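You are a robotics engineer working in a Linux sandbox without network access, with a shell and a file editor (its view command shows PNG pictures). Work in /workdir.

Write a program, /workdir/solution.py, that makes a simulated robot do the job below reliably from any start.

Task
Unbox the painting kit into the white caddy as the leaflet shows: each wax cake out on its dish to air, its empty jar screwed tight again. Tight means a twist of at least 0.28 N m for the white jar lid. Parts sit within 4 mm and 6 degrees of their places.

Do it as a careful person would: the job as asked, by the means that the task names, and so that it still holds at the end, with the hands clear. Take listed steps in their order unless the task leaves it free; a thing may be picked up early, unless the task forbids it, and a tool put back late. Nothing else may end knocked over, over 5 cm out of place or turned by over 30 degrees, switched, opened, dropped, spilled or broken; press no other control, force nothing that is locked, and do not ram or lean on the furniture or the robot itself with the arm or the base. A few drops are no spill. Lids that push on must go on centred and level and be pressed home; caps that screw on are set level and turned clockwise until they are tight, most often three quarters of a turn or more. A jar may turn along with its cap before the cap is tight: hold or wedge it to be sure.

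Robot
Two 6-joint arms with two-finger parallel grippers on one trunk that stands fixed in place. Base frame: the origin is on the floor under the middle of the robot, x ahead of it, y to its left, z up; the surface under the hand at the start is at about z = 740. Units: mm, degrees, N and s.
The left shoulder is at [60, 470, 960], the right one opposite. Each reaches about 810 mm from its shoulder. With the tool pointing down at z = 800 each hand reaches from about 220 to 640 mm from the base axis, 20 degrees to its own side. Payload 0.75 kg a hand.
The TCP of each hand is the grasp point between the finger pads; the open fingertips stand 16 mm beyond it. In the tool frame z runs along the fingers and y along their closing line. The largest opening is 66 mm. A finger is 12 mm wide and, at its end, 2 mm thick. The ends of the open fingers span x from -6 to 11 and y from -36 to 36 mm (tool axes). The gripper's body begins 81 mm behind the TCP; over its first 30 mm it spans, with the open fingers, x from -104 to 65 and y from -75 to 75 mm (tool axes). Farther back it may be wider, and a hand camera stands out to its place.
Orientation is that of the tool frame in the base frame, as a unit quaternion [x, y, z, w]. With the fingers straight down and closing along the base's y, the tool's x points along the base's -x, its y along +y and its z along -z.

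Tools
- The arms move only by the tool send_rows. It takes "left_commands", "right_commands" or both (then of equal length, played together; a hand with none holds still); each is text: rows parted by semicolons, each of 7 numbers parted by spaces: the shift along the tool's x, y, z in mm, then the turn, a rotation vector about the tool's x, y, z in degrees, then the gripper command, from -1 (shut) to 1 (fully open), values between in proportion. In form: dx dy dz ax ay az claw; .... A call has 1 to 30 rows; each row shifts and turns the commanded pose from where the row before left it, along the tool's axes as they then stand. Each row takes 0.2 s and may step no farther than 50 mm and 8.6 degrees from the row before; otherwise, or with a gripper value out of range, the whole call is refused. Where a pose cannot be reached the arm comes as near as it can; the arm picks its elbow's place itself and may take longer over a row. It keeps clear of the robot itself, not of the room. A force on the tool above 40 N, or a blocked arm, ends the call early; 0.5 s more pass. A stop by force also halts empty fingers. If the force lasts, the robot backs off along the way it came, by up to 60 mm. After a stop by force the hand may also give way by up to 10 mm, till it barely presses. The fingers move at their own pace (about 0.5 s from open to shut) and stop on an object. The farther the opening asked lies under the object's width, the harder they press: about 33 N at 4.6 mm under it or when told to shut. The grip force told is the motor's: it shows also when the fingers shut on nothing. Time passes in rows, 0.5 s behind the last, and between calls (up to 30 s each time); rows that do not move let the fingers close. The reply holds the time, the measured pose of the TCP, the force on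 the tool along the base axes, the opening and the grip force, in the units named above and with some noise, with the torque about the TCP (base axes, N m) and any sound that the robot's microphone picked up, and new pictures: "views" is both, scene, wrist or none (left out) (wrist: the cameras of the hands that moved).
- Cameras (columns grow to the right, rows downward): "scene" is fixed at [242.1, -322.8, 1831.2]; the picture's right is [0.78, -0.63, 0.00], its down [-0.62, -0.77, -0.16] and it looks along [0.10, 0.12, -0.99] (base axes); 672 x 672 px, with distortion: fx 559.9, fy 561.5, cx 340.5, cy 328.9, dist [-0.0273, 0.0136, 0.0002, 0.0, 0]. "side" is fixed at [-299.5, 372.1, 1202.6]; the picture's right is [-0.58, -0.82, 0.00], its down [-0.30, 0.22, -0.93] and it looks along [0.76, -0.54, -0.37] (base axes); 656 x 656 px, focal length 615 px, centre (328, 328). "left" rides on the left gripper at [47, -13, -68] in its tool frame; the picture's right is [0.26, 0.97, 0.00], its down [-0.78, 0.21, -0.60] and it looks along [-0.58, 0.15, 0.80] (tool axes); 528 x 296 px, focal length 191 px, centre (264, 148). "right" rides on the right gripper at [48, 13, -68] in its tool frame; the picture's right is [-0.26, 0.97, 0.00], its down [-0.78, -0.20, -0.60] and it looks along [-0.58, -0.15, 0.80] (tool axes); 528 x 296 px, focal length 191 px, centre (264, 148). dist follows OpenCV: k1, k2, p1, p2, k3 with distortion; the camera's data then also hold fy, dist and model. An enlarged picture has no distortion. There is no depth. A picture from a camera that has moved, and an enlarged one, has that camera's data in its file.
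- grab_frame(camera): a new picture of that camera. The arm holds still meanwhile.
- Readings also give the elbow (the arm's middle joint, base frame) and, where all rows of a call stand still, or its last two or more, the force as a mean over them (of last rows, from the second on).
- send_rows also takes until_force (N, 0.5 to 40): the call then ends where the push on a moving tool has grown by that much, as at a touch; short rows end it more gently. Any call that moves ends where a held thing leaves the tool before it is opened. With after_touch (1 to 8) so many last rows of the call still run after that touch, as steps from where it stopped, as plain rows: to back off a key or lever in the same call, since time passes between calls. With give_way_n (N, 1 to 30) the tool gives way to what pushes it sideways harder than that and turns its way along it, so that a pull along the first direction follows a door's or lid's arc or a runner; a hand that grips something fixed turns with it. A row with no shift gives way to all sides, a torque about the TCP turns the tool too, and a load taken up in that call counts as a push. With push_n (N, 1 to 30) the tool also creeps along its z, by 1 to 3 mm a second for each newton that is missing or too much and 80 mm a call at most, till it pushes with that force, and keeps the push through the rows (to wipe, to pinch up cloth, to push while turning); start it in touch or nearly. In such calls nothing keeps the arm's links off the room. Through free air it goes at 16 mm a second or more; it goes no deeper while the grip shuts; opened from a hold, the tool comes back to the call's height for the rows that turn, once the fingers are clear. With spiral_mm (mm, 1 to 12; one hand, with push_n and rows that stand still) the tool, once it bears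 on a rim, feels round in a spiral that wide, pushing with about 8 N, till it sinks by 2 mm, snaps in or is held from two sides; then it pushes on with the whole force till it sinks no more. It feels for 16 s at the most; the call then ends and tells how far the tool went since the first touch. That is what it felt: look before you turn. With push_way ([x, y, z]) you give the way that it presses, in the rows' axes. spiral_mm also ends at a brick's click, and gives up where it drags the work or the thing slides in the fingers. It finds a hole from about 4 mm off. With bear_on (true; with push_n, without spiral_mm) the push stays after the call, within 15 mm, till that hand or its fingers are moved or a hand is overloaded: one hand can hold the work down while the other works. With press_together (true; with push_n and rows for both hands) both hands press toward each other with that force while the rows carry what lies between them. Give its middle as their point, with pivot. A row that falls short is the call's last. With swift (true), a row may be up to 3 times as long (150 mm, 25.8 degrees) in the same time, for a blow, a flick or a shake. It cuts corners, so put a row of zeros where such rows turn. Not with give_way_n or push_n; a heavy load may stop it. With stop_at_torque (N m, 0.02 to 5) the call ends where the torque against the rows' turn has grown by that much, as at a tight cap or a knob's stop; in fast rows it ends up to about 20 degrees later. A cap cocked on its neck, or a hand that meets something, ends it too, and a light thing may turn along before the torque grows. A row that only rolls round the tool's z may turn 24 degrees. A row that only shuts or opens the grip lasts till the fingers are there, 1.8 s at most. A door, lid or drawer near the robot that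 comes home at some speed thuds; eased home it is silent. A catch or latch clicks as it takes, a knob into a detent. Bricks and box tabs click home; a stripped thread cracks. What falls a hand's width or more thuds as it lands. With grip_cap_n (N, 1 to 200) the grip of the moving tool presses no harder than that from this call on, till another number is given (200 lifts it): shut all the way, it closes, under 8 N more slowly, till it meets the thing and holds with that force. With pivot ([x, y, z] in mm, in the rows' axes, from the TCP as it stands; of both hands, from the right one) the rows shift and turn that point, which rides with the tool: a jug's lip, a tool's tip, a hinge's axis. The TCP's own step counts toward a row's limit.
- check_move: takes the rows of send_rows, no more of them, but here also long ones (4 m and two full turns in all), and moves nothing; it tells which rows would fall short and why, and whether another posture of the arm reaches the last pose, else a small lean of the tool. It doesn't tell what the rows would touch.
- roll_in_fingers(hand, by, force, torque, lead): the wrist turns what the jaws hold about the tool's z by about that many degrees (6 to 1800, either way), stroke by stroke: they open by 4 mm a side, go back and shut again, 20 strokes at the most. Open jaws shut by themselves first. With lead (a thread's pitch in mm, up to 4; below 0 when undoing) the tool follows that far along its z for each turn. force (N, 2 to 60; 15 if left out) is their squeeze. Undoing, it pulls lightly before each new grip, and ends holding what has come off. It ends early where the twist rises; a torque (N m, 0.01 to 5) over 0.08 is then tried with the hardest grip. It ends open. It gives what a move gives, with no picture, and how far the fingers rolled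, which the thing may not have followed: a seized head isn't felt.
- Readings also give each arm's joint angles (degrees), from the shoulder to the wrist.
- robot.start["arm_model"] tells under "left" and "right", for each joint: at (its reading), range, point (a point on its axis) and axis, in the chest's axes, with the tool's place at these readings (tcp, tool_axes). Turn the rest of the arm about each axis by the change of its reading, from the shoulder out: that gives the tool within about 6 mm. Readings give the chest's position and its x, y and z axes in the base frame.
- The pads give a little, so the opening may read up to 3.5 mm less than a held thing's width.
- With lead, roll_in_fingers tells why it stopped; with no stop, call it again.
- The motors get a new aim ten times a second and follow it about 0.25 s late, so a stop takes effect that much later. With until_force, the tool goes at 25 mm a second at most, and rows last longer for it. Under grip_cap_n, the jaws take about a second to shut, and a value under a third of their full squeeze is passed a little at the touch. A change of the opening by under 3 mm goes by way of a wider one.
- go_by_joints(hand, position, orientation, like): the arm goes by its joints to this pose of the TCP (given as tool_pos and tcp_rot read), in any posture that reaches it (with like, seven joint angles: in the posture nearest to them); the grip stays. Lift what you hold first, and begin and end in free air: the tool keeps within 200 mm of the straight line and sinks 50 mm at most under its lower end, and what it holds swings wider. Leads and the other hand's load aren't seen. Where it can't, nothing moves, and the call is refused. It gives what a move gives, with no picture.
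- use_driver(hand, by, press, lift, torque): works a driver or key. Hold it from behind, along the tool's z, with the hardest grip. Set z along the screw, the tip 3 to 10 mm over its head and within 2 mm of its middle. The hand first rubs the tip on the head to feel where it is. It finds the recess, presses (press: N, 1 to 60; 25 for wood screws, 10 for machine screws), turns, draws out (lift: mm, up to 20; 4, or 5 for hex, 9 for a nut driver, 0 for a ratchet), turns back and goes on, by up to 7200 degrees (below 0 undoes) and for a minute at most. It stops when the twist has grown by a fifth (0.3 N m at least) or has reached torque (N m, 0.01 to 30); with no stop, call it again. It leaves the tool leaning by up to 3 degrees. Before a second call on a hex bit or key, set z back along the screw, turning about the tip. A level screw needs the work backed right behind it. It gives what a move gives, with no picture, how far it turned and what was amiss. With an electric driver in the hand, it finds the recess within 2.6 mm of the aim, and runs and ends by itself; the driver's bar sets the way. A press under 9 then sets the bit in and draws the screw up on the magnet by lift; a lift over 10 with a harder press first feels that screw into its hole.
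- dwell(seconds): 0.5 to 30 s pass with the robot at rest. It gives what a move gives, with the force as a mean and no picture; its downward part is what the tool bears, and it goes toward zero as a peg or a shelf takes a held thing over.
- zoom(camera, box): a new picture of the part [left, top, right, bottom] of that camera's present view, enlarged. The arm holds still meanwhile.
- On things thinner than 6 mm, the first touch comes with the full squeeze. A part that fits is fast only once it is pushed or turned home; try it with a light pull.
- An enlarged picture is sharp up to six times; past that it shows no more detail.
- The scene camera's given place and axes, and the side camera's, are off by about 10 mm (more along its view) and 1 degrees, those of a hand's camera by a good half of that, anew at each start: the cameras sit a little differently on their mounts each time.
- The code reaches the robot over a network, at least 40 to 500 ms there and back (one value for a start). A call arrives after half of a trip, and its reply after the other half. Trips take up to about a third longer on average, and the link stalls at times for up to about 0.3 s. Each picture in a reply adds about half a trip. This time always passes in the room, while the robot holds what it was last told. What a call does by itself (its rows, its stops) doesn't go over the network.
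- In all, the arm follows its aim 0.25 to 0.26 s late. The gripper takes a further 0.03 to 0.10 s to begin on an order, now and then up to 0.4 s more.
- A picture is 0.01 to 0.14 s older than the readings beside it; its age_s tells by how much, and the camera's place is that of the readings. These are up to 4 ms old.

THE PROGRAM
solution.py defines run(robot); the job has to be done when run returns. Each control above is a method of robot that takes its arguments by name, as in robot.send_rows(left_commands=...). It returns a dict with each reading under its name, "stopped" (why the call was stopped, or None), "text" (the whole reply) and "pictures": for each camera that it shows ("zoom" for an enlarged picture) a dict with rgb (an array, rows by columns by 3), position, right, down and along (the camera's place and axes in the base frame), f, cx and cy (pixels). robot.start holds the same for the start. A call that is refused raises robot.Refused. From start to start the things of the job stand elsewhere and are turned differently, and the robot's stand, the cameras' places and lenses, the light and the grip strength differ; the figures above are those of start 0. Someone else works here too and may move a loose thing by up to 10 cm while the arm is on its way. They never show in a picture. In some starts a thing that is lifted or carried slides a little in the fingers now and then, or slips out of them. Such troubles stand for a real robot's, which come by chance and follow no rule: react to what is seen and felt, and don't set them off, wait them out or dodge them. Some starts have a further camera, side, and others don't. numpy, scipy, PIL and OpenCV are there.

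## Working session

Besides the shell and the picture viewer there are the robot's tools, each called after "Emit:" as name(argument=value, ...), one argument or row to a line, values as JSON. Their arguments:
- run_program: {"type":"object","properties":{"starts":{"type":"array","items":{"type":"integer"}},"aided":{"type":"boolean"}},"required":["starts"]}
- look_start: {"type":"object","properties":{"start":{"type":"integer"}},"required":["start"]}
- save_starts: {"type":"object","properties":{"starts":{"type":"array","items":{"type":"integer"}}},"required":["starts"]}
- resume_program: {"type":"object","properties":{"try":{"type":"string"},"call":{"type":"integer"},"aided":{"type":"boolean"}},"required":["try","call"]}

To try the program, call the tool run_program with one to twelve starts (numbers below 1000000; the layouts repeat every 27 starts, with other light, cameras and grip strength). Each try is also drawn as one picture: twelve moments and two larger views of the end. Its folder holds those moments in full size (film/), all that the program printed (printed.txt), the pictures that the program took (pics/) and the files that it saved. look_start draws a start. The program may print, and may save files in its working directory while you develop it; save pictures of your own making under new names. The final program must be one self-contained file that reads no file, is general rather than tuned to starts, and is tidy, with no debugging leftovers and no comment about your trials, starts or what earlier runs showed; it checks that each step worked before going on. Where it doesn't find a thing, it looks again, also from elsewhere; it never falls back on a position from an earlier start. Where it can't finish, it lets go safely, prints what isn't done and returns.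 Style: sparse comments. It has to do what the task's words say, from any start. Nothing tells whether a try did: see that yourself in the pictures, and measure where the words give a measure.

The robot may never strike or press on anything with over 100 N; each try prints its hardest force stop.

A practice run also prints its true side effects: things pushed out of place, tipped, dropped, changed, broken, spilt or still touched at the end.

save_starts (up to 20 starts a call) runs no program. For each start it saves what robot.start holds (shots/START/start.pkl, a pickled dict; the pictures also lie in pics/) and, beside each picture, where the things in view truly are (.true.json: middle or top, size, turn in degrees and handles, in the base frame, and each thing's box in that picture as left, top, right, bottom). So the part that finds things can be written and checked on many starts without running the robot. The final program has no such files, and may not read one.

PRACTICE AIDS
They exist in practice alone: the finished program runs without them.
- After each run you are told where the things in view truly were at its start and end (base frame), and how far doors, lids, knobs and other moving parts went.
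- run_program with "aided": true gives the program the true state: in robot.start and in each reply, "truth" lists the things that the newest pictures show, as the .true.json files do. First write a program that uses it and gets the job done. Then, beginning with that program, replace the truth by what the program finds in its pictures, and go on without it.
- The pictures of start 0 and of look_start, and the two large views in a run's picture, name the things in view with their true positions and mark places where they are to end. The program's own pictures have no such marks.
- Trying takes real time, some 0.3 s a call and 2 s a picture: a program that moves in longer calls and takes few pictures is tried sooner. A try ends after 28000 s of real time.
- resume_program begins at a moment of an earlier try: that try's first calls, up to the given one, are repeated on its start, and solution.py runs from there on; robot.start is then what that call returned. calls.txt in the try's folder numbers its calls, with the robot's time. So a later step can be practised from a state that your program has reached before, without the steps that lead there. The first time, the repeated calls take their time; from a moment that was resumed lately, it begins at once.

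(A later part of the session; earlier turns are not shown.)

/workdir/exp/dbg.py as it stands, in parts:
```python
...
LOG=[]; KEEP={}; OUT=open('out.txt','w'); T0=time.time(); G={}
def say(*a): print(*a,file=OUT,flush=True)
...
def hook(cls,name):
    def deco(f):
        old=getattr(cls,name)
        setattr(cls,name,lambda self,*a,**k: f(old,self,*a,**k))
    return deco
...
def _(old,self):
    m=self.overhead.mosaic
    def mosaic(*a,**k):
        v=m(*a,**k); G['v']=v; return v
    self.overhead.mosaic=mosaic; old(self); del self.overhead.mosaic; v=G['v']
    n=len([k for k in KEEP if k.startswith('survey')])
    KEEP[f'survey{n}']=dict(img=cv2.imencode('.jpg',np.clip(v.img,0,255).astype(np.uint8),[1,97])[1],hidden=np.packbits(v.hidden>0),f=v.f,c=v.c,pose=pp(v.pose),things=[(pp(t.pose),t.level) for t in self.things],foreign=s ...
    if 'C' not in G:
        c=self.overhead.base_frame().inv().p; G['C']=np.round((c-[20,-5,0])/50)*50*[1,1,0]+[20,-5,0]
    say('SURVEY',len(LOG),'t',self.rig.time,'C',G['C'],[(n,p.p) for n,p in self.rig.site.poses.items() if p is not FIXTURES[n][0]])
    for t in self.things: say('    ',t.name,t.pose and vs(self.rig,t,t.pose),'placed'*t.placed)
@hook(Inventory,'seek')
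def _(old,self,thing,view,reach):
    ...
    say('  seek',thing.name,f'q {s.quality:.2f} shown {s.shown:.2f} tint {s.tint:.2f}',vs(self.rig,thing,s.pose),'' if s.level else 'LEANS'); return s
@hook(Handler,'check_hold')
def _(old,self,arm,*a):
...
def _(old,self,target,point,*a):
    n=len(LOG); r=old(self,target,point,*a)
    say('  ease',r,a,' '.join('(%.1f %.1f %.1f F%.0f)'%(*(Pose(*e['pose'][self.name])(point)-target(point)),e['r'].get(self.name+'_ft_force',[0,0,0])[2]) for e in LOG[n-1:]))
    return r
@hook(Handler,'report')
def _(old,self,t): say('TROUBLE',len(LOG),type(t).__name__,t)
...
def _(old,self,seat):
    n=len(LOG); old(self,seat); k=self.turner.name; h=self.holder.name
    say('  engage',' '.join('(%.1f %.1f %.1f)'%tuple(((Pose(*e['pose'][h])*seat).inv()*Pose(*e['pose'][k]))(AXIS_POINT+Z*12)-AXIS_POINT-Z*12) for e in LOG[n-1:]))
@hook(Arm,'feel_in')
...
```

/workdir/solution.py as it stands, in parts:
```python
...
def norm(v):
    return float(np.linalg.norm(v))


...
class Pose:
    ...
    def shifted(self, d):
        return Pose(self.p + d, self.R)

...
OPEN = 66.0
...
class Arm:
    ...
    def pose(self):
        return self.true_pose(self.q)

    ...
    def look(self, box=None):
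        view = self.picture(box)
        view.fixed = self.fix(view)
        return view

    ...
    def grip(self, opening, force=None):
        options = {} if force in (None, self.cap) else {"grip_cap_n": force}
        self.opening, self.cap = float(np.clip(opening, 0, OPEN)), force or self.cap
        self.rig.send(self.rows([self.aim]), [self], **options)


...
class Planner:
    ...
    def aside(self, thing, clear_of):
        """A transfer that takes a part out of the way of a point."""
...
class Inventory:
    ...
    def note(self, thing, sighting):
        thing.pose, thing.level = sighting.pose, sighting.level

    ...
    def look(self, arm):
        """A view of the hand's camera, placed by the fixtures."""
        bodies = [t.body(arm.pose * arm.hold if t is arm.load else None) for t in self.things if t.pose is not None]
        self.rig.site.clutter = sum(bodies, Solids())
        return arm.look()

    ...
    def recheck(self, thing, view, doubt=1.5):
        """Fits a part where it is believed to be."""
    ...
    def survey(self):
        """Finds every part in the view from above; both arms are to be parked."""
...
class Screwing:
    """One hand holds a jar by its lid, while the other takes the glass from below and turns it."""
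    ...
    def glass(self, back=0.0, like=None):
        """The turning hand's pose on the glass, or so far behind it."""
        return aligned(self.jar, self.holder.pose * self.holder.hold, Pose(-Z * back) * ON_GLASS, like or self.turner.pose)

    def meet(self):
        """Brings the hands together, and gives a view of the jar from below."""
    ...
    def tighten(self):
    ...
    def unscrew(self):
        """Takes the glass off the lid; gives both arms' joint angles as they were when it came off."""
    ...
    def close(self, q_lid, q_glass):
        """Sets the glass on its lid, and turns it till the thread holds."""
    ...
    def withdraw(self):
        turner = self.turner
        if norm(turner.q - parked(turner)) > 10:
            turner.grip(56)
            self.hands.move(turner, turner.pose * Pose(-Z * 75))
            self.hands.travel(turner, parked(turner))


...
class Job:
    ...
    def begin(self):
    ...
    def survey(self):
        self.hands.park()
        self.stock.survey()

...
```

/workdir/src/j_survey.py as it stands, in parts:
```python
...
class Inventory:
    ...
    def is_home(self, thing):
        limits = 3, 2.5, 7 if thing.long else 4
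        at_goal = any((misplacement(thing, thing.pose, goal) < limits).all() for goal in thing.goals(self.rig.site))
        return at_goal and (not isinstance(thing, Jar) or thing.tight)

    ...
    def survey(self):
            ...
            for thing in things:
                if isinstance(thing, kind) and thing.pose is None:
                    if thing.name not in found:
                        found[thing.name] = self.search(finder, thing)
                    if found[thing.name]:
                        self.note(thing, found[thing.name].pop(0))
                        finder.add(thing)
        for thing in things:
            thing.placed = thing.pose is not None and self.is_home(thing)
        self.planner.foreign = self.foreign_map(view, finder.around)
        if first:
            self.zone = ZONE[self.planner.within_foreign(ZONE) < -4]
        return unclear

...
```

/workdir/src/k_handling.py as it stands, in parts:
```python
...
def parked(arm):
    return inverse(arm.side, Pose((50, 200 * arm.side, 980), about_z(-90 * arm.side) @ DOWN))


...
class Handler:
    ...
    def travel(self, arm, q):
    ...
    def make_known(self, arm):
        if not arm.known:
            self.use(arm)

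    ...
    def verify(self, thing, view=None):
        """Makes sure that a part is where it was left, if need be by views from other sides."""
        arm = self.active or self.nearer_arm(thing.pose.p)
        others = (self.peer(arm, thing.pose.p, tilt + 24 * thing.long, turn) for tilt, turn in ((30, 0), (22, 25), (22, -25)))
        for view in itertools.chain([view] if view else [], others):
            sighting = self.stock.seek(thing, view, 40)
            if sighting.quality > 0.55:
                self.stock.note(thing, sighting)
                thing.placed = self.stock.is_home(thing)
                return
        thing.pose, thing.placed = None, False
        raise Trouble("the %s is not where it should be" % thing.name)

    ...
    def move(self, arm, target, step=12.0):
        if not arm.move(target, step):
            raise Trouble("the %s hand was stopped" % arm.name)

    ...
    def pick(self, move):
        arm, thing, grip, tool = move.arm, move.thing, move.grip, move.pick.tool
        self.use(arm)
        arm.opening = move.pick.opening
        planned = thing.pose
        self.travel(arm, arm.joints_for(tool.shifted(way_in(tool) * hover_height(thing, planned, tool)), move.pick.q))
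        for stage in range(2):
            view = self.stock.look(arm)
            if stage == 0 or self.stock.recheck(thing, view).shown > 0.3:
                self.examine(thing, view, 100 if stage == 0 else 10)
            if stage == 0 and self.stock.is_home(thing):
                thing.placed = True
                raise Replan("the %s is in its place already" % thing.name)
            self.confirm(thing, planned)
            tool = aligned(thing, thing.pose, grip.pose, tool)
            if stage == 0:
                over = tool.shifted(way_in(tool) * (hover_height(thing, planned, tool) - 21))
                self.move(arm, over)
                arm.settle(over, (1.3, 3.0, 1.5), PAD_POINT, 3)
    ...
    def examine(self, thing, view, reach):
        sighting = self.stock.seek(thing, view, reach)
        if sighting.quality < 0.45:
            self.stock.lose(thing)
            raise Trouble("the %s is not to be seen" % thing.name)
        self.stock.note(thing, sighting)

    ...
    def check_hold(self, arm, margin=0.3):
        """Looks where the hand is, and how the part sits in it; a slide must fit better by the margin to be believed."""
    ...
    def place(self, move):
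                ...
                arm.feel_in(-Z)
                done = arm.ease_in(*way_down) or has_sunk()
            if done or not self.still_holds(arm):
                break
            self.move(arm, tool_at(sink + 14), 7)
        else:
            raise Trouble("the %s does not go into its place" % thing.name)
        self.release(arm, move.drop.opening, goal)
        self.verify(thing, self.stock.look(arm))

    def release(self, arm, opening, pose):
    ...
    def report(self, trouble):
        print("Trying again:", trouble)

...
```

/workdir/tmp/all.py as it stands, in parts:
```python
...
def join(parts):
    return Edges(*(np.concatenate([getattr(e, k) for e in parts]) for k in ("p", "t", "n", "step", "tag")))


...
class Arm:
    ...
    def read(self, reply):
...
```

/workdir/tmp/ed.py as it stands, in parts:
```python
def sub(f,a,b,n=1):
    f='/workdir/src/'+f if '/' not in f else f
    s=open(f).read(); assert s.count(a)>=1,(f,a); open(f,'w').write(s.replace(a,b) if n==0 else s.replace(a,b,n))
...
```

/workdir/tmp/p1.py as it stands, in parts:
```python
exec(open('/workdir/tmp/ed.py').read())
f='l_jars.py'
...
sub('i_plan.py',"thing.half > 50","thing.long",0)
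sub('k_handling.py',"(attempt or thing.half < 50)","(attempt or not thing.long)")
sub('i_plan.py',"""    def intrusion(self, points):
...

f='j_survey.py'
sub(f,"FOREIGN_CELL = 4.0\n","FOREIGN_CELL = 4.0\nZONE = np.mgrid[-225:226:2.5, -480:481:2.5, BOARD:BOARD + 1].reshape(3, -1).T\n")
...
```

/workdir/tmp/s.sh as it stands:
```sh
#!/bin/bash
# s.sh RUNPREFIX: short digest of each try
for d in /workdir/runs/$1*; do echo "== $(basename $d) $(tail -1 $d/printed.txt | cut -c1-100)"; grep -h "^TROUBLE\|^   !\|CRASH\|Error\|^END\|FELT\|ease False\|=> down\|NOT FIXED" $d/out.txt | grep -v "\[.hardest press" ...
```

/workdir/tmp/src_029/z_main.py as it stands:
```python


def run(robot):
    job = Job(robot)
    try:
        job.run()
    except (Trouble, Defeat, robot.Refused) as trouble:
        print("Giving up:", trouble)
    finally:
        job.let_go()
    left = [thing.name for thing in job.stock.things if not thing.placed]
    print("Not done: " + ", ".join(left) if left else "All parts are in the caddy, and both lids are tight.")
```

```bash
cd /workdir && cat > tmp/p2.py <<'E'
exec(open('/workdir/tmp/ed.py').read())
sub('j_survey.py',"            thing.placed = thing.pose is not None and self.is_home(thing)\n","            thing.placed = thing.pose is not None and self.is_home(thing) and (thing.placed or not thing.long)\n")
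sub('/workdir/exp/dbg.py',"self.overhead.mosaic=mosaic; old(self);","self.overhead.mosaic=mosaic; R=old(self);")
sub('/workdir/exp/dbg.py',"'placed'*t.placed)\n@hook(Inventory,'seek')","'placed'*t.placed,'UNCLEAR'*(t in R))\n    return R\n@hook(Inventory,'seek')")
sub('/workdir/exp/dbg.py',"n=len(LOG); old(self,seat); k=","n=len(LOG); R=old(self,seat); k=")
sub('/workdir/exp/dbg.py',"say('  engage',' '.join(","say('  engage',R,' '.join(")
sub('/workdir/exp/dbg.py',"for e in LOG[n-1:]))\n@hook(Arm,'feel_in')","for e in LOG[n-1:]))\n    return R\n@hook(Arm,'feel_in')")
E
python3 tmp/p2.py; df -h /workdir | tail -1; du -sh runs; (python3 tmp/t32.py build; python3 tmp/t32.py run 0 2 > tmp/o0.txt & python3 tmp/t32.py run 1 2 > tmp/o1.txt; wait; cat tmp/o0.txt tmp/o1.txt | sort | cut -c1-150)
```

```text
/dev/vda        252G  8.7G   73G  11% /
6.9G	runs
1705
24 31 257 blue tube prior 7/15 re q0.71 sh0.71 t1.00 seen1.00 ev32 -> 6/14 same
24 39 213 lilac tray prior 80/0 re q0.00 sh0.00 t0.00 seen1.00 ev-31 -> 174/0 q0.82 sh0.82 t1.00 seen0.41 ev37
24 39 30 pink wax cake prior 4/12 re q0.96 sh0.96 t0.91 seen1.00 ev40 -> 2/12 same
24 39 36 pink wax cake prior 4/12 re q0.96 sh0.96 t1.00 seen1.00 ev40 -> 2/12 same
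25 35 375 pink tube prior 3/7 re q0.96 sh0.96 t1.00 seen1.00 ev40 -> 3/7 same
25 36 373 tweezers prior 2/3 re q0.94 sh0.94 t1.00 seen0.83 ev54 -> 3/4 same
25 43 307 lilac tray prior 2/0 re q0.84 sh0.84 t1.00 seen0.97 ev80 -> 3/0 same
26 35 229 pink tube prior 6/6 re q0.89 sh0.89 t0.98 seen1.00 ev36 -> 3/6 same
26 35 234 pink tube prior 7/17 re q0.93 sh0.93 t1.00 seen1.00 ev31 -> 7/17 same
26 42 245 blue tube prior 73/0 re q0.02 sh0.08 t0.00 seen1.00 ev-11 -> 18/90 q0.82 sh0.82 t1.00 seen0.77 ev17
26 42 249 blue tube prior 18/90 re q0.23 sh0.23 t0.94 seen1.00 ev0 -> 17/81 q0.67 sh0.77 t0.96 seen1.00 ev18
26 42 251 blue tube prior 17/81 re q0.56 sh0.56 t0.95 seen1.00 ev9 -> 18/72 q0.71 sh0.81 t1.00 seen1.00 ev16
26 42 254 blue tube prior 18/72 re q0.18 sh0.18 t0.99 seen1.00 ev-1 -> 20/76 q0.53 sh0.63 t0.75 seen1.00 ev7
26 42 257 blue tube prior 20/76 re q0.43 sh0.43 t0.93 seen1.00 ev6 -> 17/0 q0.61 sh0.61 t1.00 seen0.92 ev29
26 42 259 blue tube prior 17/0 re q0.15 sh0.15 t0.73 seen1.00 ev-3 -> 26/0 q0.25 sh0.25 t0.76 seen0.85 ev2
26 43 249 blue tube prior 2/1 re q0.92 sh0.92 t1.00 seen1.00 ev37 -> 3/1 q0.67 sh0.92 t1.00 seen1.00 ev22
27 28 323 blue pen prior 51/0 re q0.62 sh0.62 t0.83 seen1.00 ev36 -> 52/0 same
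27 33 115 jar prior 5/17 re q0.78 sh0.78 t1.00 seen1.00 ev37 -> 6/17 same
27 41 298 blue tube prior 7/16 re q0.79 sh0.79 t0.92 seen1.00 ev39 -> 7/14 same
27 46 114 jar prior 4/14 re q0.95 sh0.95 t0.84 seen1.00 ev43 -> 3/14 same
27 46 118 jar prior 3/12 re q0.87 sh0.87 t0.75 seen0.98 ev38 -> 2/10 same
27 46 124 jar prior 6/19 re q0.72 sh0.72 t0.89 seen1.00 ev33 -> 6/7 q0.87 sh0.97 t0.89 seen1.00 ev50
27 46 126 jar prior 6/7 re q0.90 sh0.90 t0.87 seen1.00 ev40 -> 5/6 same
27 46 136 jar prior 6/19 re q0.60 sh0.60 t0.89 seen1.00 ev25 -> 4/13 q0.87 sh0.97 t0.89 seen1.00 ev50
27 46 143 jar prior 4/12 re q0.91 sh0.91 t0.85 seen1.00 ev46 -> 3/12 same
27 46 146 jar prior 1/8 re q0.89 sh0.89 t0.76 seen0.98 ev44 -> 1/7 same
27 46 160 jar prior 3/14 re q0.86 sh0.86 t0.84 seen1.00 ev38 -> 3/14 same
27 46 163 jar prior 1/7 re q0.91 sh0.91 t0.76 seen0.91 ev37 -> 1/5 same
27 48 338 blue pen prior 3/0 re q0.80 sh0.79 t1.00 seen0.38 ev24 -> 3/0 same
27 48 369 tweezers prior 3/0 re q0.89 sh0.89 t1.00 seen0.55 ev36 -> 3/0 same
27 51 172 jar prior 8/180 re q0.50 sh0.50 t0.95 seen1.00 ev18 -> 4/180 q0.68 sh0.68 t1.00 seen1.00 ev30
27 51 174 jar prior 4/180 re q0.74 sh0.74 t1.00 seen1.00 ev35 -> 4/180 same
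27 51 177 jar prior 4/180 re q0.66 sh0.66 t1.00 seen0.95 ev31 -> 4/180 same
27 51 195 jar prior 8/177 re q0.41 sh0.41 t0.88 seen1.00 ev12 -> 4/11 q0.66 sh0.76 t1.00 seen1.00 ev46
27 51 197 jar prior 17/155 re q0.79 sh0.79 t1.00 seen1.00 ev34 -> 15/156 same
27 51 199 jar prior 14/151 re q0.77 sh0.77 t1.00 seen1.00 ev32 -> 15/152 same
27 51 201 jar prior 14/154 re q0.73 sh0.73 t1.00 seen1.00 ev30 -> 15/154 same
27 51 204 jar prior 15/153 re q0.61 sh0.61 t1.00 seen0.93 ev22 -> 14/152 same
27 51 219 jar prior 7/180 re q0.37 sh0.37 t0.88 seen1.00 ev10 -> 3/10 q0.71 sh0.81 t1.00 seen1.00 ev50
27 51 46 blue wax cake prior 0/0 re q0.00 sh0.00 t0.00 seen0.06 ev-1 -> 0/0 same
27 51 65 blue wax cake prior 0/0 re q0.00 sh0.00 t0.00 seen0.00 ev0 -> 0/0 same
28 42 289 blue tube prior 2/5 re q0.81 sh0.81 t1.00 seen1.00 ev25 -> 2/4 same
28 53 173 jar prior 2/6 re q0.87 sh0.87 t1.00 seen1.00 ev44 -> 3/6 same
29 54 420 blue pen prior 1/2 re q0.13 sh0.14 t0.60 seen0.38 ev-2 -> 10/88 q0.25 sh0.25 t1.00 seen0.20 ev3
29 55 368 blue pen prior 1/1 re q0.16 sh0.41 t0.15 seen0.44 ev10 -> 2/2 same
29 56 236 jar prior 104/0 re q0.64 sh0.64 t1.00 seen1.00 ev28 -> 102/180 q0.79 sh0.79 t1.00 seen1.00 ev43
29 56 298 jar prior 2/6 re q0.97 sh0.97 t1.00 seen1.00 ev50 -> 3/6 same
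29 56 301 jar prior 136/174 re q0.74 sh0.74 t1.00 seen1.00 ev38 -> 136/174 same
29 56 314 jar prior 139/9 re q0.24 sh0.24 t1.00 seen1.00 ev1 -> 136/174 q0.73 sh0.73 t1.00 seen1.00 ev39
29 56 319 jar prior 142/16 re q0.73 sh0.73 t1.00 seen0.84 ev43 -> 142/6 q0.76 sh0.86 t1.00 seen0.91 ev53
29 56 321 jar prior 142/6 re q0.40 sh0.40 t1.00 seen1.00 ev10 -> 136/174 q0.72 sh0.72 t1.00 seen1.00 ev38
29 56 323 jar prior 138/4 re q0.97 sh0.97 t1.00 seen0.94 ev50 -> 138/5 same
29 56 337 jar prior 138/5 re q0.97 sh0.97 t1.00 seen0.94 ev50 -> 138/5 same
29 56 351 jar prior 138/5 re q0.96 sh0.96 t1.00 seen0.91 ev50 -> 139/5 same
29 56 364 jar prior 139/5 re q0.97 sh0.97 t1.00 seen0.94 ev50 -> 139/5 same
29 56 378 jar prior 139/5 re q0.97 sh0.97 t1.00 seen0.94 ev50 -> 138/5 same
29 56 391 jar prior 138/5 re q0.96 sh0.96 t1.00 seen0.93 ev50 -> 139/6 same
29 56 405 jar prior 139/6 re q0.96 sh0.96 t1.00 seen0.93 ev50 -> 139/6 same
29 56 418 jar prior 139/6 re q0.96 sh0.96 t1.00 seen0.93 ev50 -> 138/6 same
29 56 432 jar prior 138/6 re q0.96 sh0.96 t1.00 seen0.93 ev50 -> 139/6 same
29 56 445 jar prior 139/6 re q0.97 sh0.97 t1.00 seen0.94 ev50 -> 139/6 same
29 56 458 jar prior 139/6 re q0.96 sh0.96 t1.00 seen0.91 ev50 -> 139/6 same
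29 56 654 pink pen prior 1/0 re q0.08 sh0.38 t0.00 seen0.07 ev5 -> 1/0 same
29 56 689 blue pen prior 0/1 re q0.10 sh0.51 t0.00 seen0.12 ev8 -> 1/1 same
29 56 730 tweezers prior 1/2 re q0.07 sh0.34 t0.00 seen0.06 ev4 -> 2/2 same
29 59 368 pink pen prior 1/2 re q0.08 sh0.42 t0.00 seen0.08 ev6 -> 1/1 same
29 59 438 tweezers prior 1/0 re q0.07 sh0.34 t0.00 seen0.06 ev4 -> 1/0 same
29 79 407 tweezers prior 1/0 re q0.61 sh0.61 t0.91 seen0.53 ev21 -> 22/0 q0.65 sh0.65 t0.91 seen0.70 ev28
29 79 409 tweezers prior 8/0 re q0.93 sh0.93 t0.97 seen0.70 ev46 -> 8/1 same
29 79 413 tweezers prior 8/1 re q0.79 sh0.79 t0.82 seen0.50 ev29 -> 8/0 same
29 79 470 tweezers prior 3/5 re q0.00 sh0.00 t0.00 seen0.00 ev0 -> 29/85 q0.37 sh0.37 t1.00 seen0.23 ev6
29 79 480 tweezers prior 444/85 re q0.46 sh0.46 t0.99 seen0.45 ev12 -> 450/85 q0.58 sh0.58 t0.81 seen0.53 ev19
29 79 493 tweezers prior 473/85 re q0.50 sh0.50 t1.00 seen0.74 ev19 -> 477/85 q0.63 sh0.63 t1.00 seen0.92 ev34
29 79 495 tweezers prior 477/85 re q0.60 sh0.60 t0.99 seen0.88 ev29 -> 477/85 same
29 79 504 tweezers prior 477/85 re q0.44 sh0.44 t0.99 seen0.97 ev18 -> 480/85 q0.55 sh0.55 t0.99 seen1.00 ev28
29 79 507 tweezers prior 482/85 re q0.53 sh0.53 t0.61 seen1.00 ev27 -> 481/85 same
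29 79 517 tweezers prior 481/85 re q0.51 sh0.58 t0.52 seen1.00 ev31 -> 482/85 same
29 79 537 tweezers prior 474/85 re q0.44 sh0.44 t0.96 seen0.55 ev13 -> 475/85 q0.62 sh0.62 t0.67 seen0.48 ev20
29 79 540 tweezers prior 475/85 re q0.47 sh0.47 t0.72 seen1.00 ev22 -> 474/85 q0.61 sh0.61 t0.71 seen1.00 ev34
29 79 549 tweezers prior 474/85 re q0.55 sh0.55 t0.74 seen1.00 ev28 -> 473/85 q0.64 sh0.64 t0.70 seen0.94 ev35
29 79 568 tweezers prior 472/85 re q0.56 sh0.56 t1.00 seen0.59 ev20 -> 472/85 q0.66 sh0.66 t1.00 seen0.61 ev26
29 79 577 tweezers prior 472/85 re q0.47 sh0.47 t1.00 seen0.86 ev19 -> 459/85 q0.69 sh0.69 t0.98 seen0.62 ev28
29 79 596 tweezers prior 472/85 re q0.47 sh0.49 t0.58 seen1.00 ev23 -> 468/85 q0.68 sh0.68 t0.64 seen1.00 ev40
29 79 598 tweezers prior 468/85 re q0.53 sh0.53 t0.61 seen1.00 ev27 -> 467/85 same
29 79 607 tweezers prior 467/85 re q0.59 sh0.60 t0.60 seen0.98 ev32 -> 468/85 same
29 79 625 tweezers prior 457/85 re q0.40 sh0.40 t1.00 seen0.76 ev12 -> 458/85 q0.59 sh0.59 t0.67 seen0.52 ev20
29 79 637 tweezers prior 464/84 re q0.51 sh0.51 t1.00 seen0.82 ev22 -> 464/84 same
29 79 646 tweezers prior 464/84 re q0.30 sh0.30 t1.00 seen0.86 ev6 -> 487/85 q0.75 sh0.75 t0.99 seen0.79 ev38
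29 79 649 tweezers prior 463/85 re q0.13 sh0.14 t0.54 seen0.80 ev-5 -> 492/85 q0.63 sh0.63 t0.84 seen0.56 ev23
29 79 675 tweezers prior 494/85 re q0.48 sh0.48 t0.98 seen0.64 ev16 -> 502/85 q0.58 sh0.58 t0.91 seen0.65 ev22
29 79 678 tweezers prior 502/85 re q0.47 sh0.53 t0.53 seen1.00 ev27 -> 500/85 q0.72 sh0.73 t0.60 seen1.00 ev44
bad 42 of 853 60s
bad 49 of 852 77s
```

```bash
cd /workdir && python3 tmp/rv.py 029_start79 407 470 029_start56 654 029_start54 420
```

```text
(no output)
```

View /workdir/tmp/m.png

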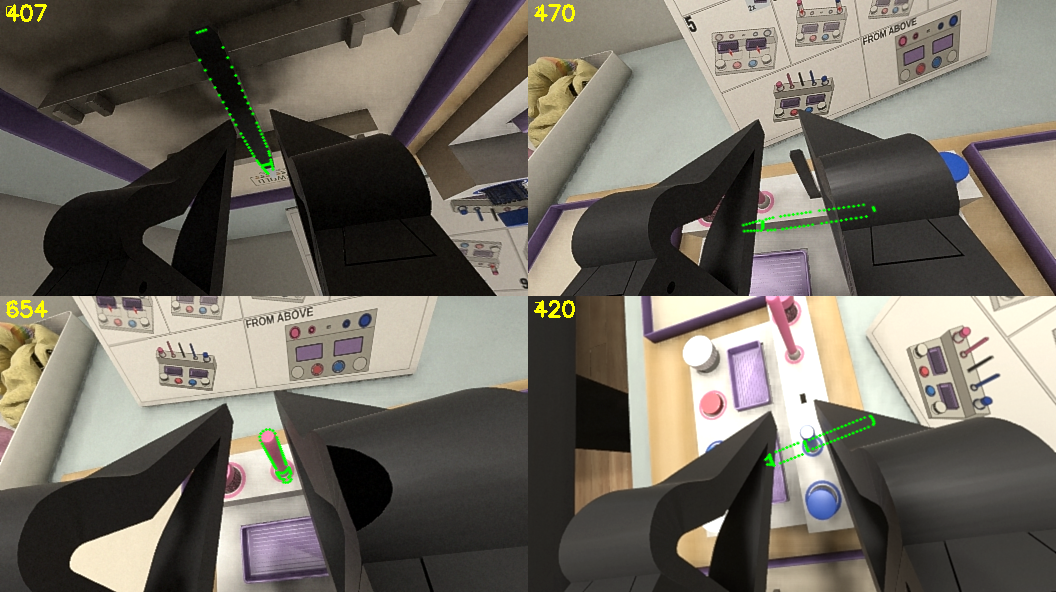

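```bash
cd /workdir && cat > tmp/p3.py <<'E'
exec(open('/workdir/tmp/ed.py').read())
f='k_handling.py'
sub(f,"            if sighting.quality > 0.55:\n                self.stock.note(thing, sighting)\n                thing.placed","            if sighting.quality > 0.55 and (sighting.shown > 0.35 or norm(sighting.pose.p - thing.pose.p) < 4):\n                self.stock.note(thing, sighting)\n                thing.placed")
sub(f,"        self.verify(thing, self.stock.look(arm))\n","        if thing.long and move.final:\n            arm.grip(OPEN)\n        self.verify(thing, self.stock.look(arm))\n")
sub(f,"""            if stage == 0 or self.stock.recheck(thing, view).shown > 0.3:
                self.examine(thing, view, 100 if stage == 0 else 10)
""","""            again = self.stock.recheck(thing, view) if stage else None
            if again and again.level and again.quality > 0.55:
                self.stock.note(thing, again)
            elif not again or again.shown > 0.3:
                self.examine(thing, view, 10 if stage else 100)
""")
sub('/workdir/exp/dbg.py',"@hook(Handler,'check_hold')","""@hook(Handler,'verify')
def _(old,self,thing,view=None):
    n=len(LOG)
    try: old(self,thing,view)
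    finally:
        if len(LOG)>n: say('VERIFIED',n,len(LOG),thing.name,thing.placed)
@hook(Handler,'check_hold')""")
sub('/workdir/tmp/s.sh','\\|FELT','\\|FELT\\|VERIFIED\\|engage False')
E
python3 tmp/p3.py
cat > exp/e15.py <<'E'
@guarded
def run(robot):
    job=Job(robot); job.begin(); hands=job.hands
    jars=[t for t in job.stock.things if isinstance(t,Jar) and t.pose is not None]
    moves=[m for m in (job.stock.planner.aside(j,j.pose.p) for j in jars) if m and m.grip.tilt<60]
    m=min(moves,key=lambda m:m.cost); s=Screwing(hands,m); holder,turner=s.holder,s.turner
    say('JAR',m.arm.name,m.grip.tilt)
    hands.make_known(turner); hands.pick(m); holder.grip(0,200); holder.held_width=holder.width
    s.meet()
    for k in range(4):
        say('CYCLE',k,len(LOG))
        seat=s.unscrew(); q_lid,q_glass,axis=holder.q,turner.q,turner.pose.R[:,2]
        hands.move(turner,turner.pose.shifted(-35*axis),6); hands.move(holder,holder.pose.shifted(60*axis))
        s.jar.pose=None
        hands.travel(holder,parked(holder)); hands.travel(turner,parked(turner)); job.stock.survey() if k==0 else None
        for _ in range(4):
            try: s.close(seat,q_lid,q_glass); break
            except Trouble as t: hands.report(t)
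        else: return say('FAILED')
        s.tighten(); say('CLOSED',len(LOG)); turner.grip(56); hands.check_hold(holder,0.4); hands.move(turner,s.glass(30))
    s.withdraw(); hands.place(m); say('END')
E
./build.sh src/z_main.py exp/dbg.py exp/e15.py && python3 -m py_compile solution.py
```

```text
(no output)
```

Emit:
run_program(
  starts=[29,56,54,55,57,59,60,61],
  aided=true,
)

```text
start 29: the program ran to its end; ended at 797 s after 404 calls; force stops 0; side effects: none; picture: runs/030_start29/film.png
truly, at the start (base frame, mm): wax jar middle [321.0, 178.0, 767.0], turned 61.0 degrees; pink wax cake middle [315.0, 275.0, 758.0], turned -90.0 degrees; lilac sorting tray middle [415.0, 168.0, 761.0], turned 90.0 degrees; pink placing pen middle [377.0, -283.0, 778.0], turned 90.0 degrees; pink drill tube middle [545.0, -215.0, 776.0], turned 161.0 degrees; wax jar middle [291.0, 36.0, 763.0], turned -109.0 degrees; blue wax cake middle [320.0, 178.0, 762.0], turned -18.0 degrees; lilac sorting tray middle [492.0, 243.0, 761.0], turned 78.0 degrees; blue placing pen middle [377.0, -393.0, 778.0], turned 90.0 degrees; blue drill tube middle [569.0, -342.0, 767.0], turned -141.0 degrees; guarded tweezers middle [377.0, -337.0, 774.0], turned 90.0 degrees; white jar lid middle [321.0, 178.0, 778.0], turned 61.0 degrees; white jar lid middle [291.0, 36.0, 774.0], turned -109.0 degrees; white desk caddy middle [420.0, -55.0, 775.0], turned -90.0 degrees; purple kit carton middle [395.0, 227.0, 759.0], turned -90.0 degrees; unboxing project board middle [395.0, -55.0, 744.0], turned -90.0 degrees
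truly, at the end (base frame, mm): wax jar middle [321.0, 178.0, 767.0], turned 61.0 degrees; pink wax cake middle [314.0, 269.0, 758.0], turned -85.0 degrees; lilac sorting tray middle [415.0, 168.0, 761.0], turned 90.0 degrees; pink placing pen middle [377.0, -283.0, 778.0], turned 90.0 degrees; pink drill tube middle [545.0, -215.0, 776.0], turned 161.0 degrees; wax jar middle [346.0, 294.0, 767.0], turned -73.0 degrees; blue wax cake middle [321.0, 177.0, 762.0], turned -18.0 degrees; lilac sorting tray middle [492.0, 243.0, 761.0], turned 78.0 degrees; blue placing pen middle [377.0, -393.0, 778.0], turned 90.0 degrees; blue drill tube middle [569.0, -342.0, 767.0], turned -141.0 degrees; guarded tweezers middle [377.0, -337.0, 774.0], turned 90.0 degrees; white jar lid middle [321.0, 178.0, 778.0], turned 61.0 degrees; white jar lid middle [346.0, 294.0, 778.0], turned 42.0 degrees; purple kit carton middle [395.0, 227.0, 759.0], turned -90.0 degrees; pink t-shirt middle [564.0, 485.0, 776.0], its own corners (two of the hem, then the upper outer ends) [[557.0, 549.0, 745.0], [544.0, 517.0, 746.0], [583.0, 407.0, 745.0], [532.0, 563.0, 746.0]], the middle of its top edge [596.0, 544.0, 777.0], 20% lying open; unboxing project board middle [395.0, -55.0, 744.0], turned -90.0 degrees

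start 56: the program ran to its end; ended at 300 s after 126 calls; force stops 0; side effects: wax jar blue is still touched; wax lid blue is still touched; picture: runs/030_start56/film.png
truly, at the start (base frame, mm): wax jar middle [321.0, 178.0, 767.0], turned 61.0 degrees; pink wax cake middle [315.0, 275.0, 758.0], turned -90.0 degrees; lilac sorting tray middle [415.0, 168.0, 761.0], turned 90.0 degrees; pink placing pen middle [377.0, -283.0, 778.0], turned 90.0 degrees; pink drill tube middle [545.0, -215.0, 776.0], turned 161.0 degrees; wax jar middle [291.0, 36.0, 763.0], turned -109.0 degrees; blue wax cake middle [320.0, 178.0, 762.0], turned -18.0 degrees; lilac sorting tray middle [492.0, 243.0, 761.0], turned 78.0 degrees; blue placing pen middle [377.0, -393.0, 778.0], turned 90.0 degrees; blue drill tube middle [569.0, -342.0, 767.0], turned -141.0 degrees; guarded tweezers middle [377.0, -337.0, 774.0], turned 90.0 degrees; white jar lid middle [321.0, 178.0, 778.0], turned 61.0 degrees; white jar lid middle [291.0, 36.0, 774.0], turned -109.0 degrees; purple kit carton middle [395.0, 227.0, 759.0], turned -90.0 degrees; white desk caddy middle [420.0, -55.0, 775.0], turned -90.0 degrees; unboxing project board middle [395.0, -55.0, 744.0], turned -90.0 degrees
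truly, at the end (base frame, mm): wax jar middle [321.0, 178.0, 767.0], turned 61.0 degrees; pink wax cake middle [315.0, 275.0, 758.0], turned -90.0 degrees; lilac sorting tray middle [415.0, 168.0, 761.0], turned 90.0 degrees; pink placing pen middle [377.0, -283.0, 778.0], turned 90.0 degrees; pink drill tube middle [545.0, -215.0, 776.0], turned 161.0 degrees; wax jar middle [292.0, 78.0, 1132.0], turned 168.0 degrees; blue wax cake middle [320.0, 178.0, 762.0], turned -18.0 degrees; lilac sorting tray middle [492.0, 243.0, 761.0], turned 78.0 degrees; blue placing pen middle [377.0, -393.0, 778.0], turned 90.0 degrees; blue drill tube middle [569.0, -342.0, 767.0], turned -141.0 degrees; guarded tweezers middle [377.0, -337.0, 774.0], turned 90.0 degrees; white jar lid middle [321.0, 178.0, 778.0], turned 61.0 degrees; white jar lid middle [293.0, 87.0, 1125.0], turned -173.0 degrees; white desk caddy middle [420.0, -55.0, 775.0], turned -90.0 degrees; unboxing project board middle [395.0, -55.0, 744.0], turned -90.0 degrees; purple kit carton middle [395.0, 227.0, 759.0], turned -90.0 degrees
CRASH

start 54: the program ran to its end; ended at 65 s after 32 calls; force stops 0; side effects: none; picture: runs/030_start54/film.png
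truly, at the start (base frame, mm): wax jar middle [391.0, 209.0, 767.0], turned -45.0 degrees; pink wax cake middle [365.0, 175.0, 758.0], turned -90.0 degrees; lilac sorting tray middle [423.0, 80.0, 761.0], turned -116.0 degrees; pink placing pen middle [427.0, -382.0, 778.0], turned 90.0 degrees; pink drill tube middle [551.0, -584.0, 767.0], turned 128.0 degrees; wax jar middle [339.0, 264.0, 754.0], turned -142.0 degrees; blue wax cake middle [365.0, 79.0, 758.0], turned -90.0 degrees; lilac sorting tray middle [521.0, 135.0, 761.0], turned -79.0 degrees; blue placing pen middle [427.0, -492.0, 778.0], turned 90.0 degrees; blue drill tube middle [478.0, -346.0, 780.0], turned 7.0 degrees; guarded tweezers middle [427.0, -437.0, 774.0], turned 90.0 degrees; white jar lid middle [391.0, 209.0, 778.0], turned -45.0 degrees; white jar lid middle [339.0, 264.0, 765.0], turned -142.0 degrees; unboxing project board middle [445.0, -155.0, 744.0], turned -90.0 degrees; white desk caddy middle [470.0, -155.0, 775.0], turned -90.0 degrees; purple kit carton middle [445.0, 127.0, 759.0], turned -90.0 degrees
truly, at the end (base frame, mm): wax jar middle [391.0, 209.0, 767.0], turned -45.0 degrees; pink wax cake middle [365.0, 175.0, 758.0], turned -90.0 degrees; lilac sorting tray middle [423.0, 80.0, 761.0], turned -116.0 degrees; pink placing pen middle [427.0, -382.0, 778.0], turned 90.0 degrees; pink drill tube middle [551.0, -584.0, 767.0], turned 128.0 degrees; wax jar middle [339.0, 264.0, 754.0], turned -142.0 degrees; blue wax cake middle [365.0, 79.0, 758.0], turned -90.0 degrees; lilac sorting tray middle [521.0, 135.0, 761.0], turned -79.0 degrees; blue placing pen middle [427.0, -492.0, 778.0], turned 90.0 degrees; blue drill tube middle [478.0, -346.0, 780.0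], turned 7.0 degrees; guarded tweezers middle [427.0, -437.0, 774.0], turned 90.0 degrees; white jar lid middle [391.0, 209.0, 778.0], turned -45.0 degrees; white jar lid middle [339.0, 264.0, 765.0], turned -142.0 degrees; purple kit carton middle [445.0, 127.0, 759.0], turned -90.0 degrees; pink t-shirt middle [614.0, 385.0, 776.0], its own corners (two of the hem, then the upper outer ends) [[607.0, 449.0, 745.0], [594.0, 417.0, 746.0], [633.0, 307.0, 745.0], [582.0, 463.0, 746.0]], the middle of its top edge [646.0, 444.0, 777.0], 20% lying open; white washing basket middle [715.0, 390.0, 770.0], turned -90.0 degrees
CRASH

start 55: the program ran to its end; ended at 790 s after 398 calls; force stops 0; side effects: none; picture: runs/030_start55/film.png
truly, at the start (base frame, mm): wax jar middle [289.0, 363.0, 758.0], turned 166.0 degrees; pink wax cake middle [315.0, 275.0, 758.0], turned -90.0 degrees; lilac sorting tray middle [400.0, 227.0, 761.0], turned -90.0 degrees; pink placing pen middle [377.0, -283.0, 778.0], turned 90.0 degrees; pink drill tube middle [261.0, -146.0, 776.0], turned -9.0 degrees; wax jar middle [320.0, 230.0, 767.0], turned 66.0 degrees; blue wax cake middle [315.0, 179.0, 758.0], turned -90.0 degrees; lilac sorting tray middle [480.0, 227.0, 761.0], turned -90.0 degrees; blue placing pen middle [377.0, -393.0, 778.0], turned 90.0 degrees; blue drill tube middle [552.0, -431.0, 776.0], turned -156.0 degrees; guarded tweezers middle [377.0, -337.0, 774.0], turned 90.0 degrees; white jar lid middle [289.0, 366.0, 769.0], turned 166.0 degrees; white jar lid middle [320.0, 230.0, 778.0], turned 66.0 degrees; white desk caddy middle [420.0, -55.0, 775.0], turned -90.0 degrees; unboxing project board middle [395.0, -55.0, 744.0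], turned -90.0 degrees; purple kit carton middle [395.0, 227.0, 759.0], turned -90.0 degrees
truly, at the end (base frame, mm): wax jar middle [289.0, 363.0, 758.0], turned 166.0 degrees; pink wax cake middle [315.0, 275.0, 758.0], turned -90.0 degrees; lilac sorting tray middle [400.0, 227.0, 761.0], turned -90.0 degrees; pink placing pen middle [377.0, -283.0, 778.0], turned 90.0 degrees; pink drill tube middle [261.0, -146.0, 776.0], turned -9.0 degrees; wax jar middle [268.0, -25.0, 763.0], turned 29.0 degrees; blue wax cake middle [315.0, 179.0, 758.0], turned -90.0 degrees; lilac sorting tray middle [480.0, 227.0, 761.0], turned -90.0 degrees; blue placing pen middle [377.0, -393.0, 778.0], turned 90.0 degrees; blue drill tube middle [552.0, -431.0, 776.0], turned -156.0 degrees; guarded tweezers middle [377.0, -337.0, 774.0], turned 90.0 degrees; white jar lid middle [289.0, 366.0, 769.0], turned 166.0 degrees; white jar lid middle [268.0, -25.0, 774.0], turned -26.0 degrees; unboxing project board middle [395.0, -55.0, 744.0], turned -90.0 degrees; white desk caddy middle [420.0, -55.0, 775.0], turned -90.0 degrees; purple kit carton middle [395.0, 227.0, 759.0], turned -90.0 degrees

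start 57: the program ran to its end; ended at 626 s after 303 calls; force stops 0; side effects: wax jar pink is still touched; wax lid pink is still touched; picture: runs/030_start57/film.png
truly, at the start (base frame, mm): wax jar middle [290.0, 34.0, 763.0], turned 143.0 degrees; pink wax cake middle [316.0, 276.0, 758.0], turned -95.0 degrees; lilac sorting tray middle [401.0, 227.0, 761.0], turned -90.0 degrees; pink placing pen middle [377.0, -282.0, 778.0], turned 90.0 degrees; pink drill tube middle [553.0, -431.0, 776.0], turned 84.0 degrees; wax jar middle [340.0, 254.0, 773.0], turned -126.0 degrees; blue wax cake middle [315.0, 179.0, 758.0], turned -90.0 degrees; lilac sorting tray middle [480.0, 227.0, 761.0], turned -90.0 degrees; blue placing pen middle [377.0, -392.0, 778.0], turned 90.0 degrees; blue drill tube middle [383.0, -429.0, 780.0], turned -61.0 degrees; guarded tweezers middle [377.0, -337.0, 774.0], turned 90.0 degrees; white jar lid middle [290.0, 34.0, 774.0], turned 143.0 degrees; white jar lid middle [344.0, 244.0, 775.0], turned -126.0 degrees; purple kit carton middle [395.0, 227.0, 759.0], turned -90.0 degrees; white desk caddy middle [420.0, -55.0, 775.0], turned -90.0 degrees; unboxing project board middle [395.0, -55.0, 744.0], turned -90.0 degrees
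truly, at the end (base frame, mm): wax jar middle [297.0, -74.0, 1149.0], turned -100.0 degrees; pink wax cake middle [316.0, 276.0, 758.0], turned -95.0 degrees; lilac sorting tray middle [401.0, 227.0, 761.0], turned -90.0 degrees; pink placing pen middle [377.0, -282.0, 778.0], turned 90.0 degrees; pink drill tube middle [553.0, -431.0, 776.0], turned 84.0 degrees; wax jar middle [340.0, 254.0, 773.0], turned -126.0 degrees; blue wax cake middle [315.0, 179.0, 758.0], turned -90.0 degrees; lilac sorting tray middle [480.0, 227.0, 761.0], turned -90.0 degrees; blue placing pen middle [377.0, -392.0, 778.0], turned 90.0 degrees; blue drill tube middle [383.0, -429.0, 780.0], turned -61.0 degrees; guarded tweezers middle [377.0, -337.0, 774.0], turned 90.0 degrees; white jar lid middle [292.0, -84.0, 1153.0], turned 6.0 degrees; white jar lid middle [344.0, 244.0, 775.0], turned -126.0 degrees; white desk caddy middle [420.0, -55.0, 775.0], turned -90.0 degrees; unboxing project board middle [395.0, -55.0, 744.0], turned -90.0 degrees
CRASH

start 59: the program ran to its end; ended at 279 s after 120 calls; force stops 0; side effects: wax jar blue is still touched; wax lid blue is still touched; picture: runs/030_start59/film.png
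truly, at the start (base frame, mm): wax jar middle [358.0, 312.0, 767.0], turned 38.0 degrees; pink wax cake middle [365.0, 275.0, 758.0], turned -90.0 degrees; lilac sorting tray middle [424.0, 254.0, 761.0], turned 88.0 degrees; pink placing pen middle [427.0, -283.0, 778.0], turned 90.0 degrees; pink drill tube middle [567.0, -361.0, 780.0], turned 124.0 degrees; wax jar middle [315.0, 18.0, 763.0], turned 150.0 degrees; blue wax cake middle [365.0, 179.0, 758.0], turned -90.0 degrees; lilac sorting tray middle [525.0, 155.0, 761.0], turned -168.0 degrees; blue placing pen middle [427.0, -393.0, 778.0], turned 90.0 degrees; blue drill tube middle [640.0, -363.0, 752.0], turned -91.0 degrees; guarded tweezers middle [427.0, -337.0, 774.0], turned 90.0 degrees; white jar lid middle [358.0, 312.0, 778.0], turned 38.0 degrees; white jar lid middle [315.0, 18.0, 774.0], turned 150.0 degrees; purple kit carton middle [445.0, 227.0, 759.0], turned -90.0 degrees; upturned carton top middle [445.0, -337.0, 763.0], turned -90.0 degrees; white desk caddy middle [470.0, -55.0, 775.0], turned -90.0 degrees
truly, at the end (base frame, mm): wax jar middle [358.0, 312.0, 767.0], turned 38.0 degrees; lilac sorting tray middle [424.0, 254.0, 761.0], turned 88.0 degrees; pink placing pen middle [427.0, -283.0, 778.0], turned 90.0 degrees; pink drill tube middle [567.0, -361.0, 780.0], turned 124.0 degrees; wax jar middle [346.0, 87.0, 1129.0], turned -118.0 degrees; blue wax cake middle [365.0, 179.0, 758.0], turned -90.0 degrees; lilac sorting tray middle [525.0, 155.0, 761.0], turned -168.0 degrees; blue placing pen middle [427.0, -393.0, 778.0], turned 90.0 degrees; blue drill tube middle [640.0, -363.0, 752.0], turned -91.0 degrees; guarded tweezers middle [427.0, -337.0, 774.0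], turned 90.0 degrees; white jar lid middle [358.0, 312.0, 778.0], turned 38.0 degrees; white jar lid middle [341.0, 98.0, 1134.0], turned 18.0 degrees; white desk caddy middle [470.0, -55.0, 775.0], turned -90.0 degrees; unboxing project board middle [445.0, -55.0, 744.0], turned -90.0 degrees; purple kit carton middle [445.0, 227.0, 759.0], turned -90.0 degrees
CRASH

start 60: the program ran to its end; ended at 426 s after 177 calls; force stops 0; side effects: wax jar blue is still touched; wax lid blue is still touched; picture: runs/030_start60/film.png
truly, at the start (base frame, mm): wax jar middle [359.0, 73.0, 763.0], turned -63.0 degrees; pink wax cake middle [415.0, 275.0, 758.0], turned -90.0 degrees; lilac sorting tray middle [492.0, 177.0, 761.0], turned -97.0 degrees; pink placing pen middle [477.0, -283.0, 778.0], turned 90.0 degrees; pink drill tube middle [388.0, -307.0, 780.0], turned 90.0 degrees; wax jar middle [533.0, 268.0, 767.0], turned 37.0 degrees; blue wax cake middle [415.0, 179.0, 758.0], turned -90.0 degrees; lilac sorting tray middle [585.0, 185.0, 761.0], turned -178.0 degrees; blue placing pen middle [477.0, -393.0, 778.0], turned 90.0 degrees; blue drill tube middle [686.0, -368.0, 767.0], turned 170.0 degrees; guarded tweezers middle [477.0, -337.0, 774.0], turned 90.0 degrees; white jar lid middle [359.0, 73.0, 774.0], turned -63.0 degrees; white jar lid middle [533.0, 268.0, 778.0], turned 37.0 degrees; unboxing project board middle [495.0, -55.0, 744.0], turned -90.0 degrees; white desk caddy middle [520.0, -55.0, 775.0], turned -90.0 degrees; upturned carton top middle [495.0, -337.0, 763.0], turned -90.0 degrees
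truly, at the end (base frame, mm): wax jar middle [359.0, 73.0, 763.0], turned -63.0 degrees; pink wax cake middle [415.0, 275.0, 758.0], turned -90.0 degrees; lilac sorting tray middle [492.0, 177.0, 761.0], turned -97.0 degrees; pink placing pen middle [477.0, -283.0, 778.0], turned 90.0 degrees; pink drill tube middle [388.0, -307.0, 780.0], turned 90.0 degrees; wax jar middle [306.0, 100.0, 1086.0], turned 22.0 degrees; blue wax cake middle [415.0, 179.0, 758.0], turned -90.0 degrees; lilac sorting tray middle [585.0, 185.0, 761.0], turned -179.0 degrees; blue placing pen middle [477.0, -393.0, 778.0], turned 90.0 degrees; blue drill tube middle [686.0, -368.0, 767.0], turned 170.0 degrees; guarded tweezers middle [477.0, -337.0, 774.0], turned 90.0 degrees; white jar lid middle [359.0, 73.0, 774.0], turned -63.0 degrees; white jar lid middle [55.0, 207.0, 977.0], turned 74.0 degrees; purple kit carton middle [495.0, 227.0, 759.0], turned -90.0 degrees; unboxing project board middle [495.0, -55.0, 744.0], turned -90.0 degrees; white desk caddy middle [520.0, -55.0, 775.0], turned -90.0 degrees
CRASH

start 61: the program ran to its end; ended at 839 s after 406 calls; force stops 0; side effects: none; picture: runs/030_start61/film.png
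truly, at the start (base frame, mm): wax jar middle [348.0, 364.0, 754.0], turned 162.0 degrees; pink wax cake middle [365.0, 275.0, 758.0], turned -90.0 degrees; lilac sorting tray middle [450.0, 227.0, 761.0], turned -90.0 degrees; pink placing pen middle [427.0, -283.0, 778.0], turned 90.0 degrees; pink drill tube middle [600.0, -406.0, 776.0], turned 84.0 degrees; wax jar middle [332.0, 236.0, 767.0], turned 141.0 degrees; blue wax cake middle [365.0, 179.0, 758.0], turned -90.0 degrees; lilac sorting tray middle [531.0, 282.0, 761.0], turned 73.0 degrees; blue placing pen middle [427.0, -393.0, 778.0], turned 90.0 degrees; blue drill tube middle [405.0, -496.0, 752.0], turned 178.0 degrees; guarded tweezers middle [427.0, -337.0, 774.0], turned 90.0 degrees; white jar lid middle [348.0, 364.0, 765.0], turned 162.0 degrees; white jar lid middle [332.0, 236.0, 778.0], turned 141.0 degrees; purple kit carton middle [445.0, 227.0, 759.0], turned -90.0 degrees; unboxing project board middle [445.0, -55.0, 744.0], turned -90.0 degrees; white desk caddy middle [470.0, -55.0, 775.0], turned -90.0 degrees
truly, at the end (base frame, mm): wax jar middle [334.0, 8.0, 763.0], turned 13.0 degrees; pink wax cake middle [365.0, 275.0, 758.0], turned -90.0 degrees; lilac sorting tray middle [450.0, 227.0, 761.0], turned -90.0 degrees; pink placing pen middle [427.0, -283.0, 778.0], turned 90.0 degrees; pink drill tube middle [600.0, -406.0, 776.0], turned 84.0 degrees; wax jar middle [332.0, 236.0, 767.0], turned 141.0 degrees; blue wax cake middle [365.0, 179.0, 758.0], turned -90.0 degrees; lilac sorting tray middle [531.0, 282.0, 761.0], turned 73.0 degrees; blue placing pen middle [427.0, -393.0, 778.0], turned 90.0 degrees; blue drill tube middle [405.0, -496.0, 752.0], turned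 178.0 degrees; guarded tweezers middle [427.0, -337.0, 774.0], turned 90.0 degrees; white jar lid middle [334.0, 8.0, 774.0], turned 78.0 degrees; white jar lid middle [332.0, 236.0, 778.0], turned 141.0 degrees; unboxing project board middle [445.0, -55.0, 744.0], turned -90.0 degrees; white desk caddy middle [470.0, -55.0, 775.0], turned -90.0 degrees; purple kit carton middle [445.0, 227.0, 759.0], turned -90.0 degrees
```

```bash
cd /workdir; for s in 54 56 57 59 60; do echo "== $s"; grep "^JAR\|CYCLE\|CLOSED\|TROUBLE\|^   !" runs/030_start$s/out.txt | cut -c1-120 | tail -8; tail -5 runs/030_start$s/out.txt | cut -c1-170; done
```

```text
== 54
JAR left 12
  File "solution.py", line 2120, in confirm
    raise Replan("the %s is not where it was thought to be" % thing.name)
<run_path>.Replan: the jar is not where it was thought to be

real 160.09468936920166
== 56
JAR left 12
CYCLE 0 44
   ! 97 send_rows ['the right tool went since the first touch: [-1.7, 5.7, 2.0]', 'stopped in row 1 (right hand): it san
   ! 101 send_rows ['stopped in row 9 (right hand): the torque grew by the amount asked; the commanded pose is now the m
    s.tighten(); say('CLOSED',len(LOG)); turner.grip(56); hands.check_hold(holder,0.4); hands.move(turner,s.glass(30))
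  File "solution.py", line 2379, in take_glass
    raise Trouble("the second hand missed the jar")
<run_path>.Trouble: the second hand missed the jar

real 509.49195528030396
== 57
CYCLE 1 134
   ! 179 send_rows ['stopped in row 30 (left hand): the torque grew by the amount asked; the commanded pose is now the m
   ! 198 send_rows ['stopped in row 12 (left hand): the torque grew by the amount asked; the commanded pose is now the m
CLOSED 210
CYCLE 2 213
   ! 260 send_rows ['the left tool went since the first touch: [-3.3, -8.0, 1.5]', 'stopped in row 1 (left hand): it san
   ! 290 send_rows ['stopped in row 30 (left hand): the held thing left the tool; the commanded pose is now the measured
    s.tighten(); say('CLOSED',len(LOG)); turner.grip(56); hands.check_hold(holder,0.4); hands.move(turner,s.glass(30))
  File "solution.py", line 2379, in take_glass
    raise Trouble("the second hand missed the jar")
<run_path>.Trouble: the second hand missed the jar

real 1125.7508914470673
== 59
JAR left 12
CYCLE 0 43
   ! 98 send_rows ['the right tool went since the first touch: [-0.1, 2.0, 6.5]', 'stopped in row 1 (right hand): it san
    s.tighten(); say('CLOSED',len(LOG)); turner.grip(56); hands.check_hold(holder,0.4); hands.move(turner,s.glass(30))
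  File "solution.py", line 2379, in take_glass
    raise Trouble("the second hand missed the jar")
<run_path>.Trouble: the second hand missed the jar

real 508.58258748054504
== 60
JAR left 12
CYCLE 0 46
   ! 103 send_rows ['the right tool went since the first touch: [-2.9, 5.3, 6.4]', 'stopped in row 1 (right hand): it sa
   ! 131 send_rows ['stopped in row 30 (right hand): the held thing left the tool; the commanded pose is now the measure
CLOSED 144
CYCLE 1 147
   ! 173 send_rows ["right hand out of reach, approached as far as the arm can: row 4 (row 4: the arm can't take that po
  File "solution.py", line 1969, in travel
    raise Trouble("the %s arm was stopped on its way" % arm.name)
<run_path>.Trouble: the right arm was stopped on its way

real 735.2666606903076
```

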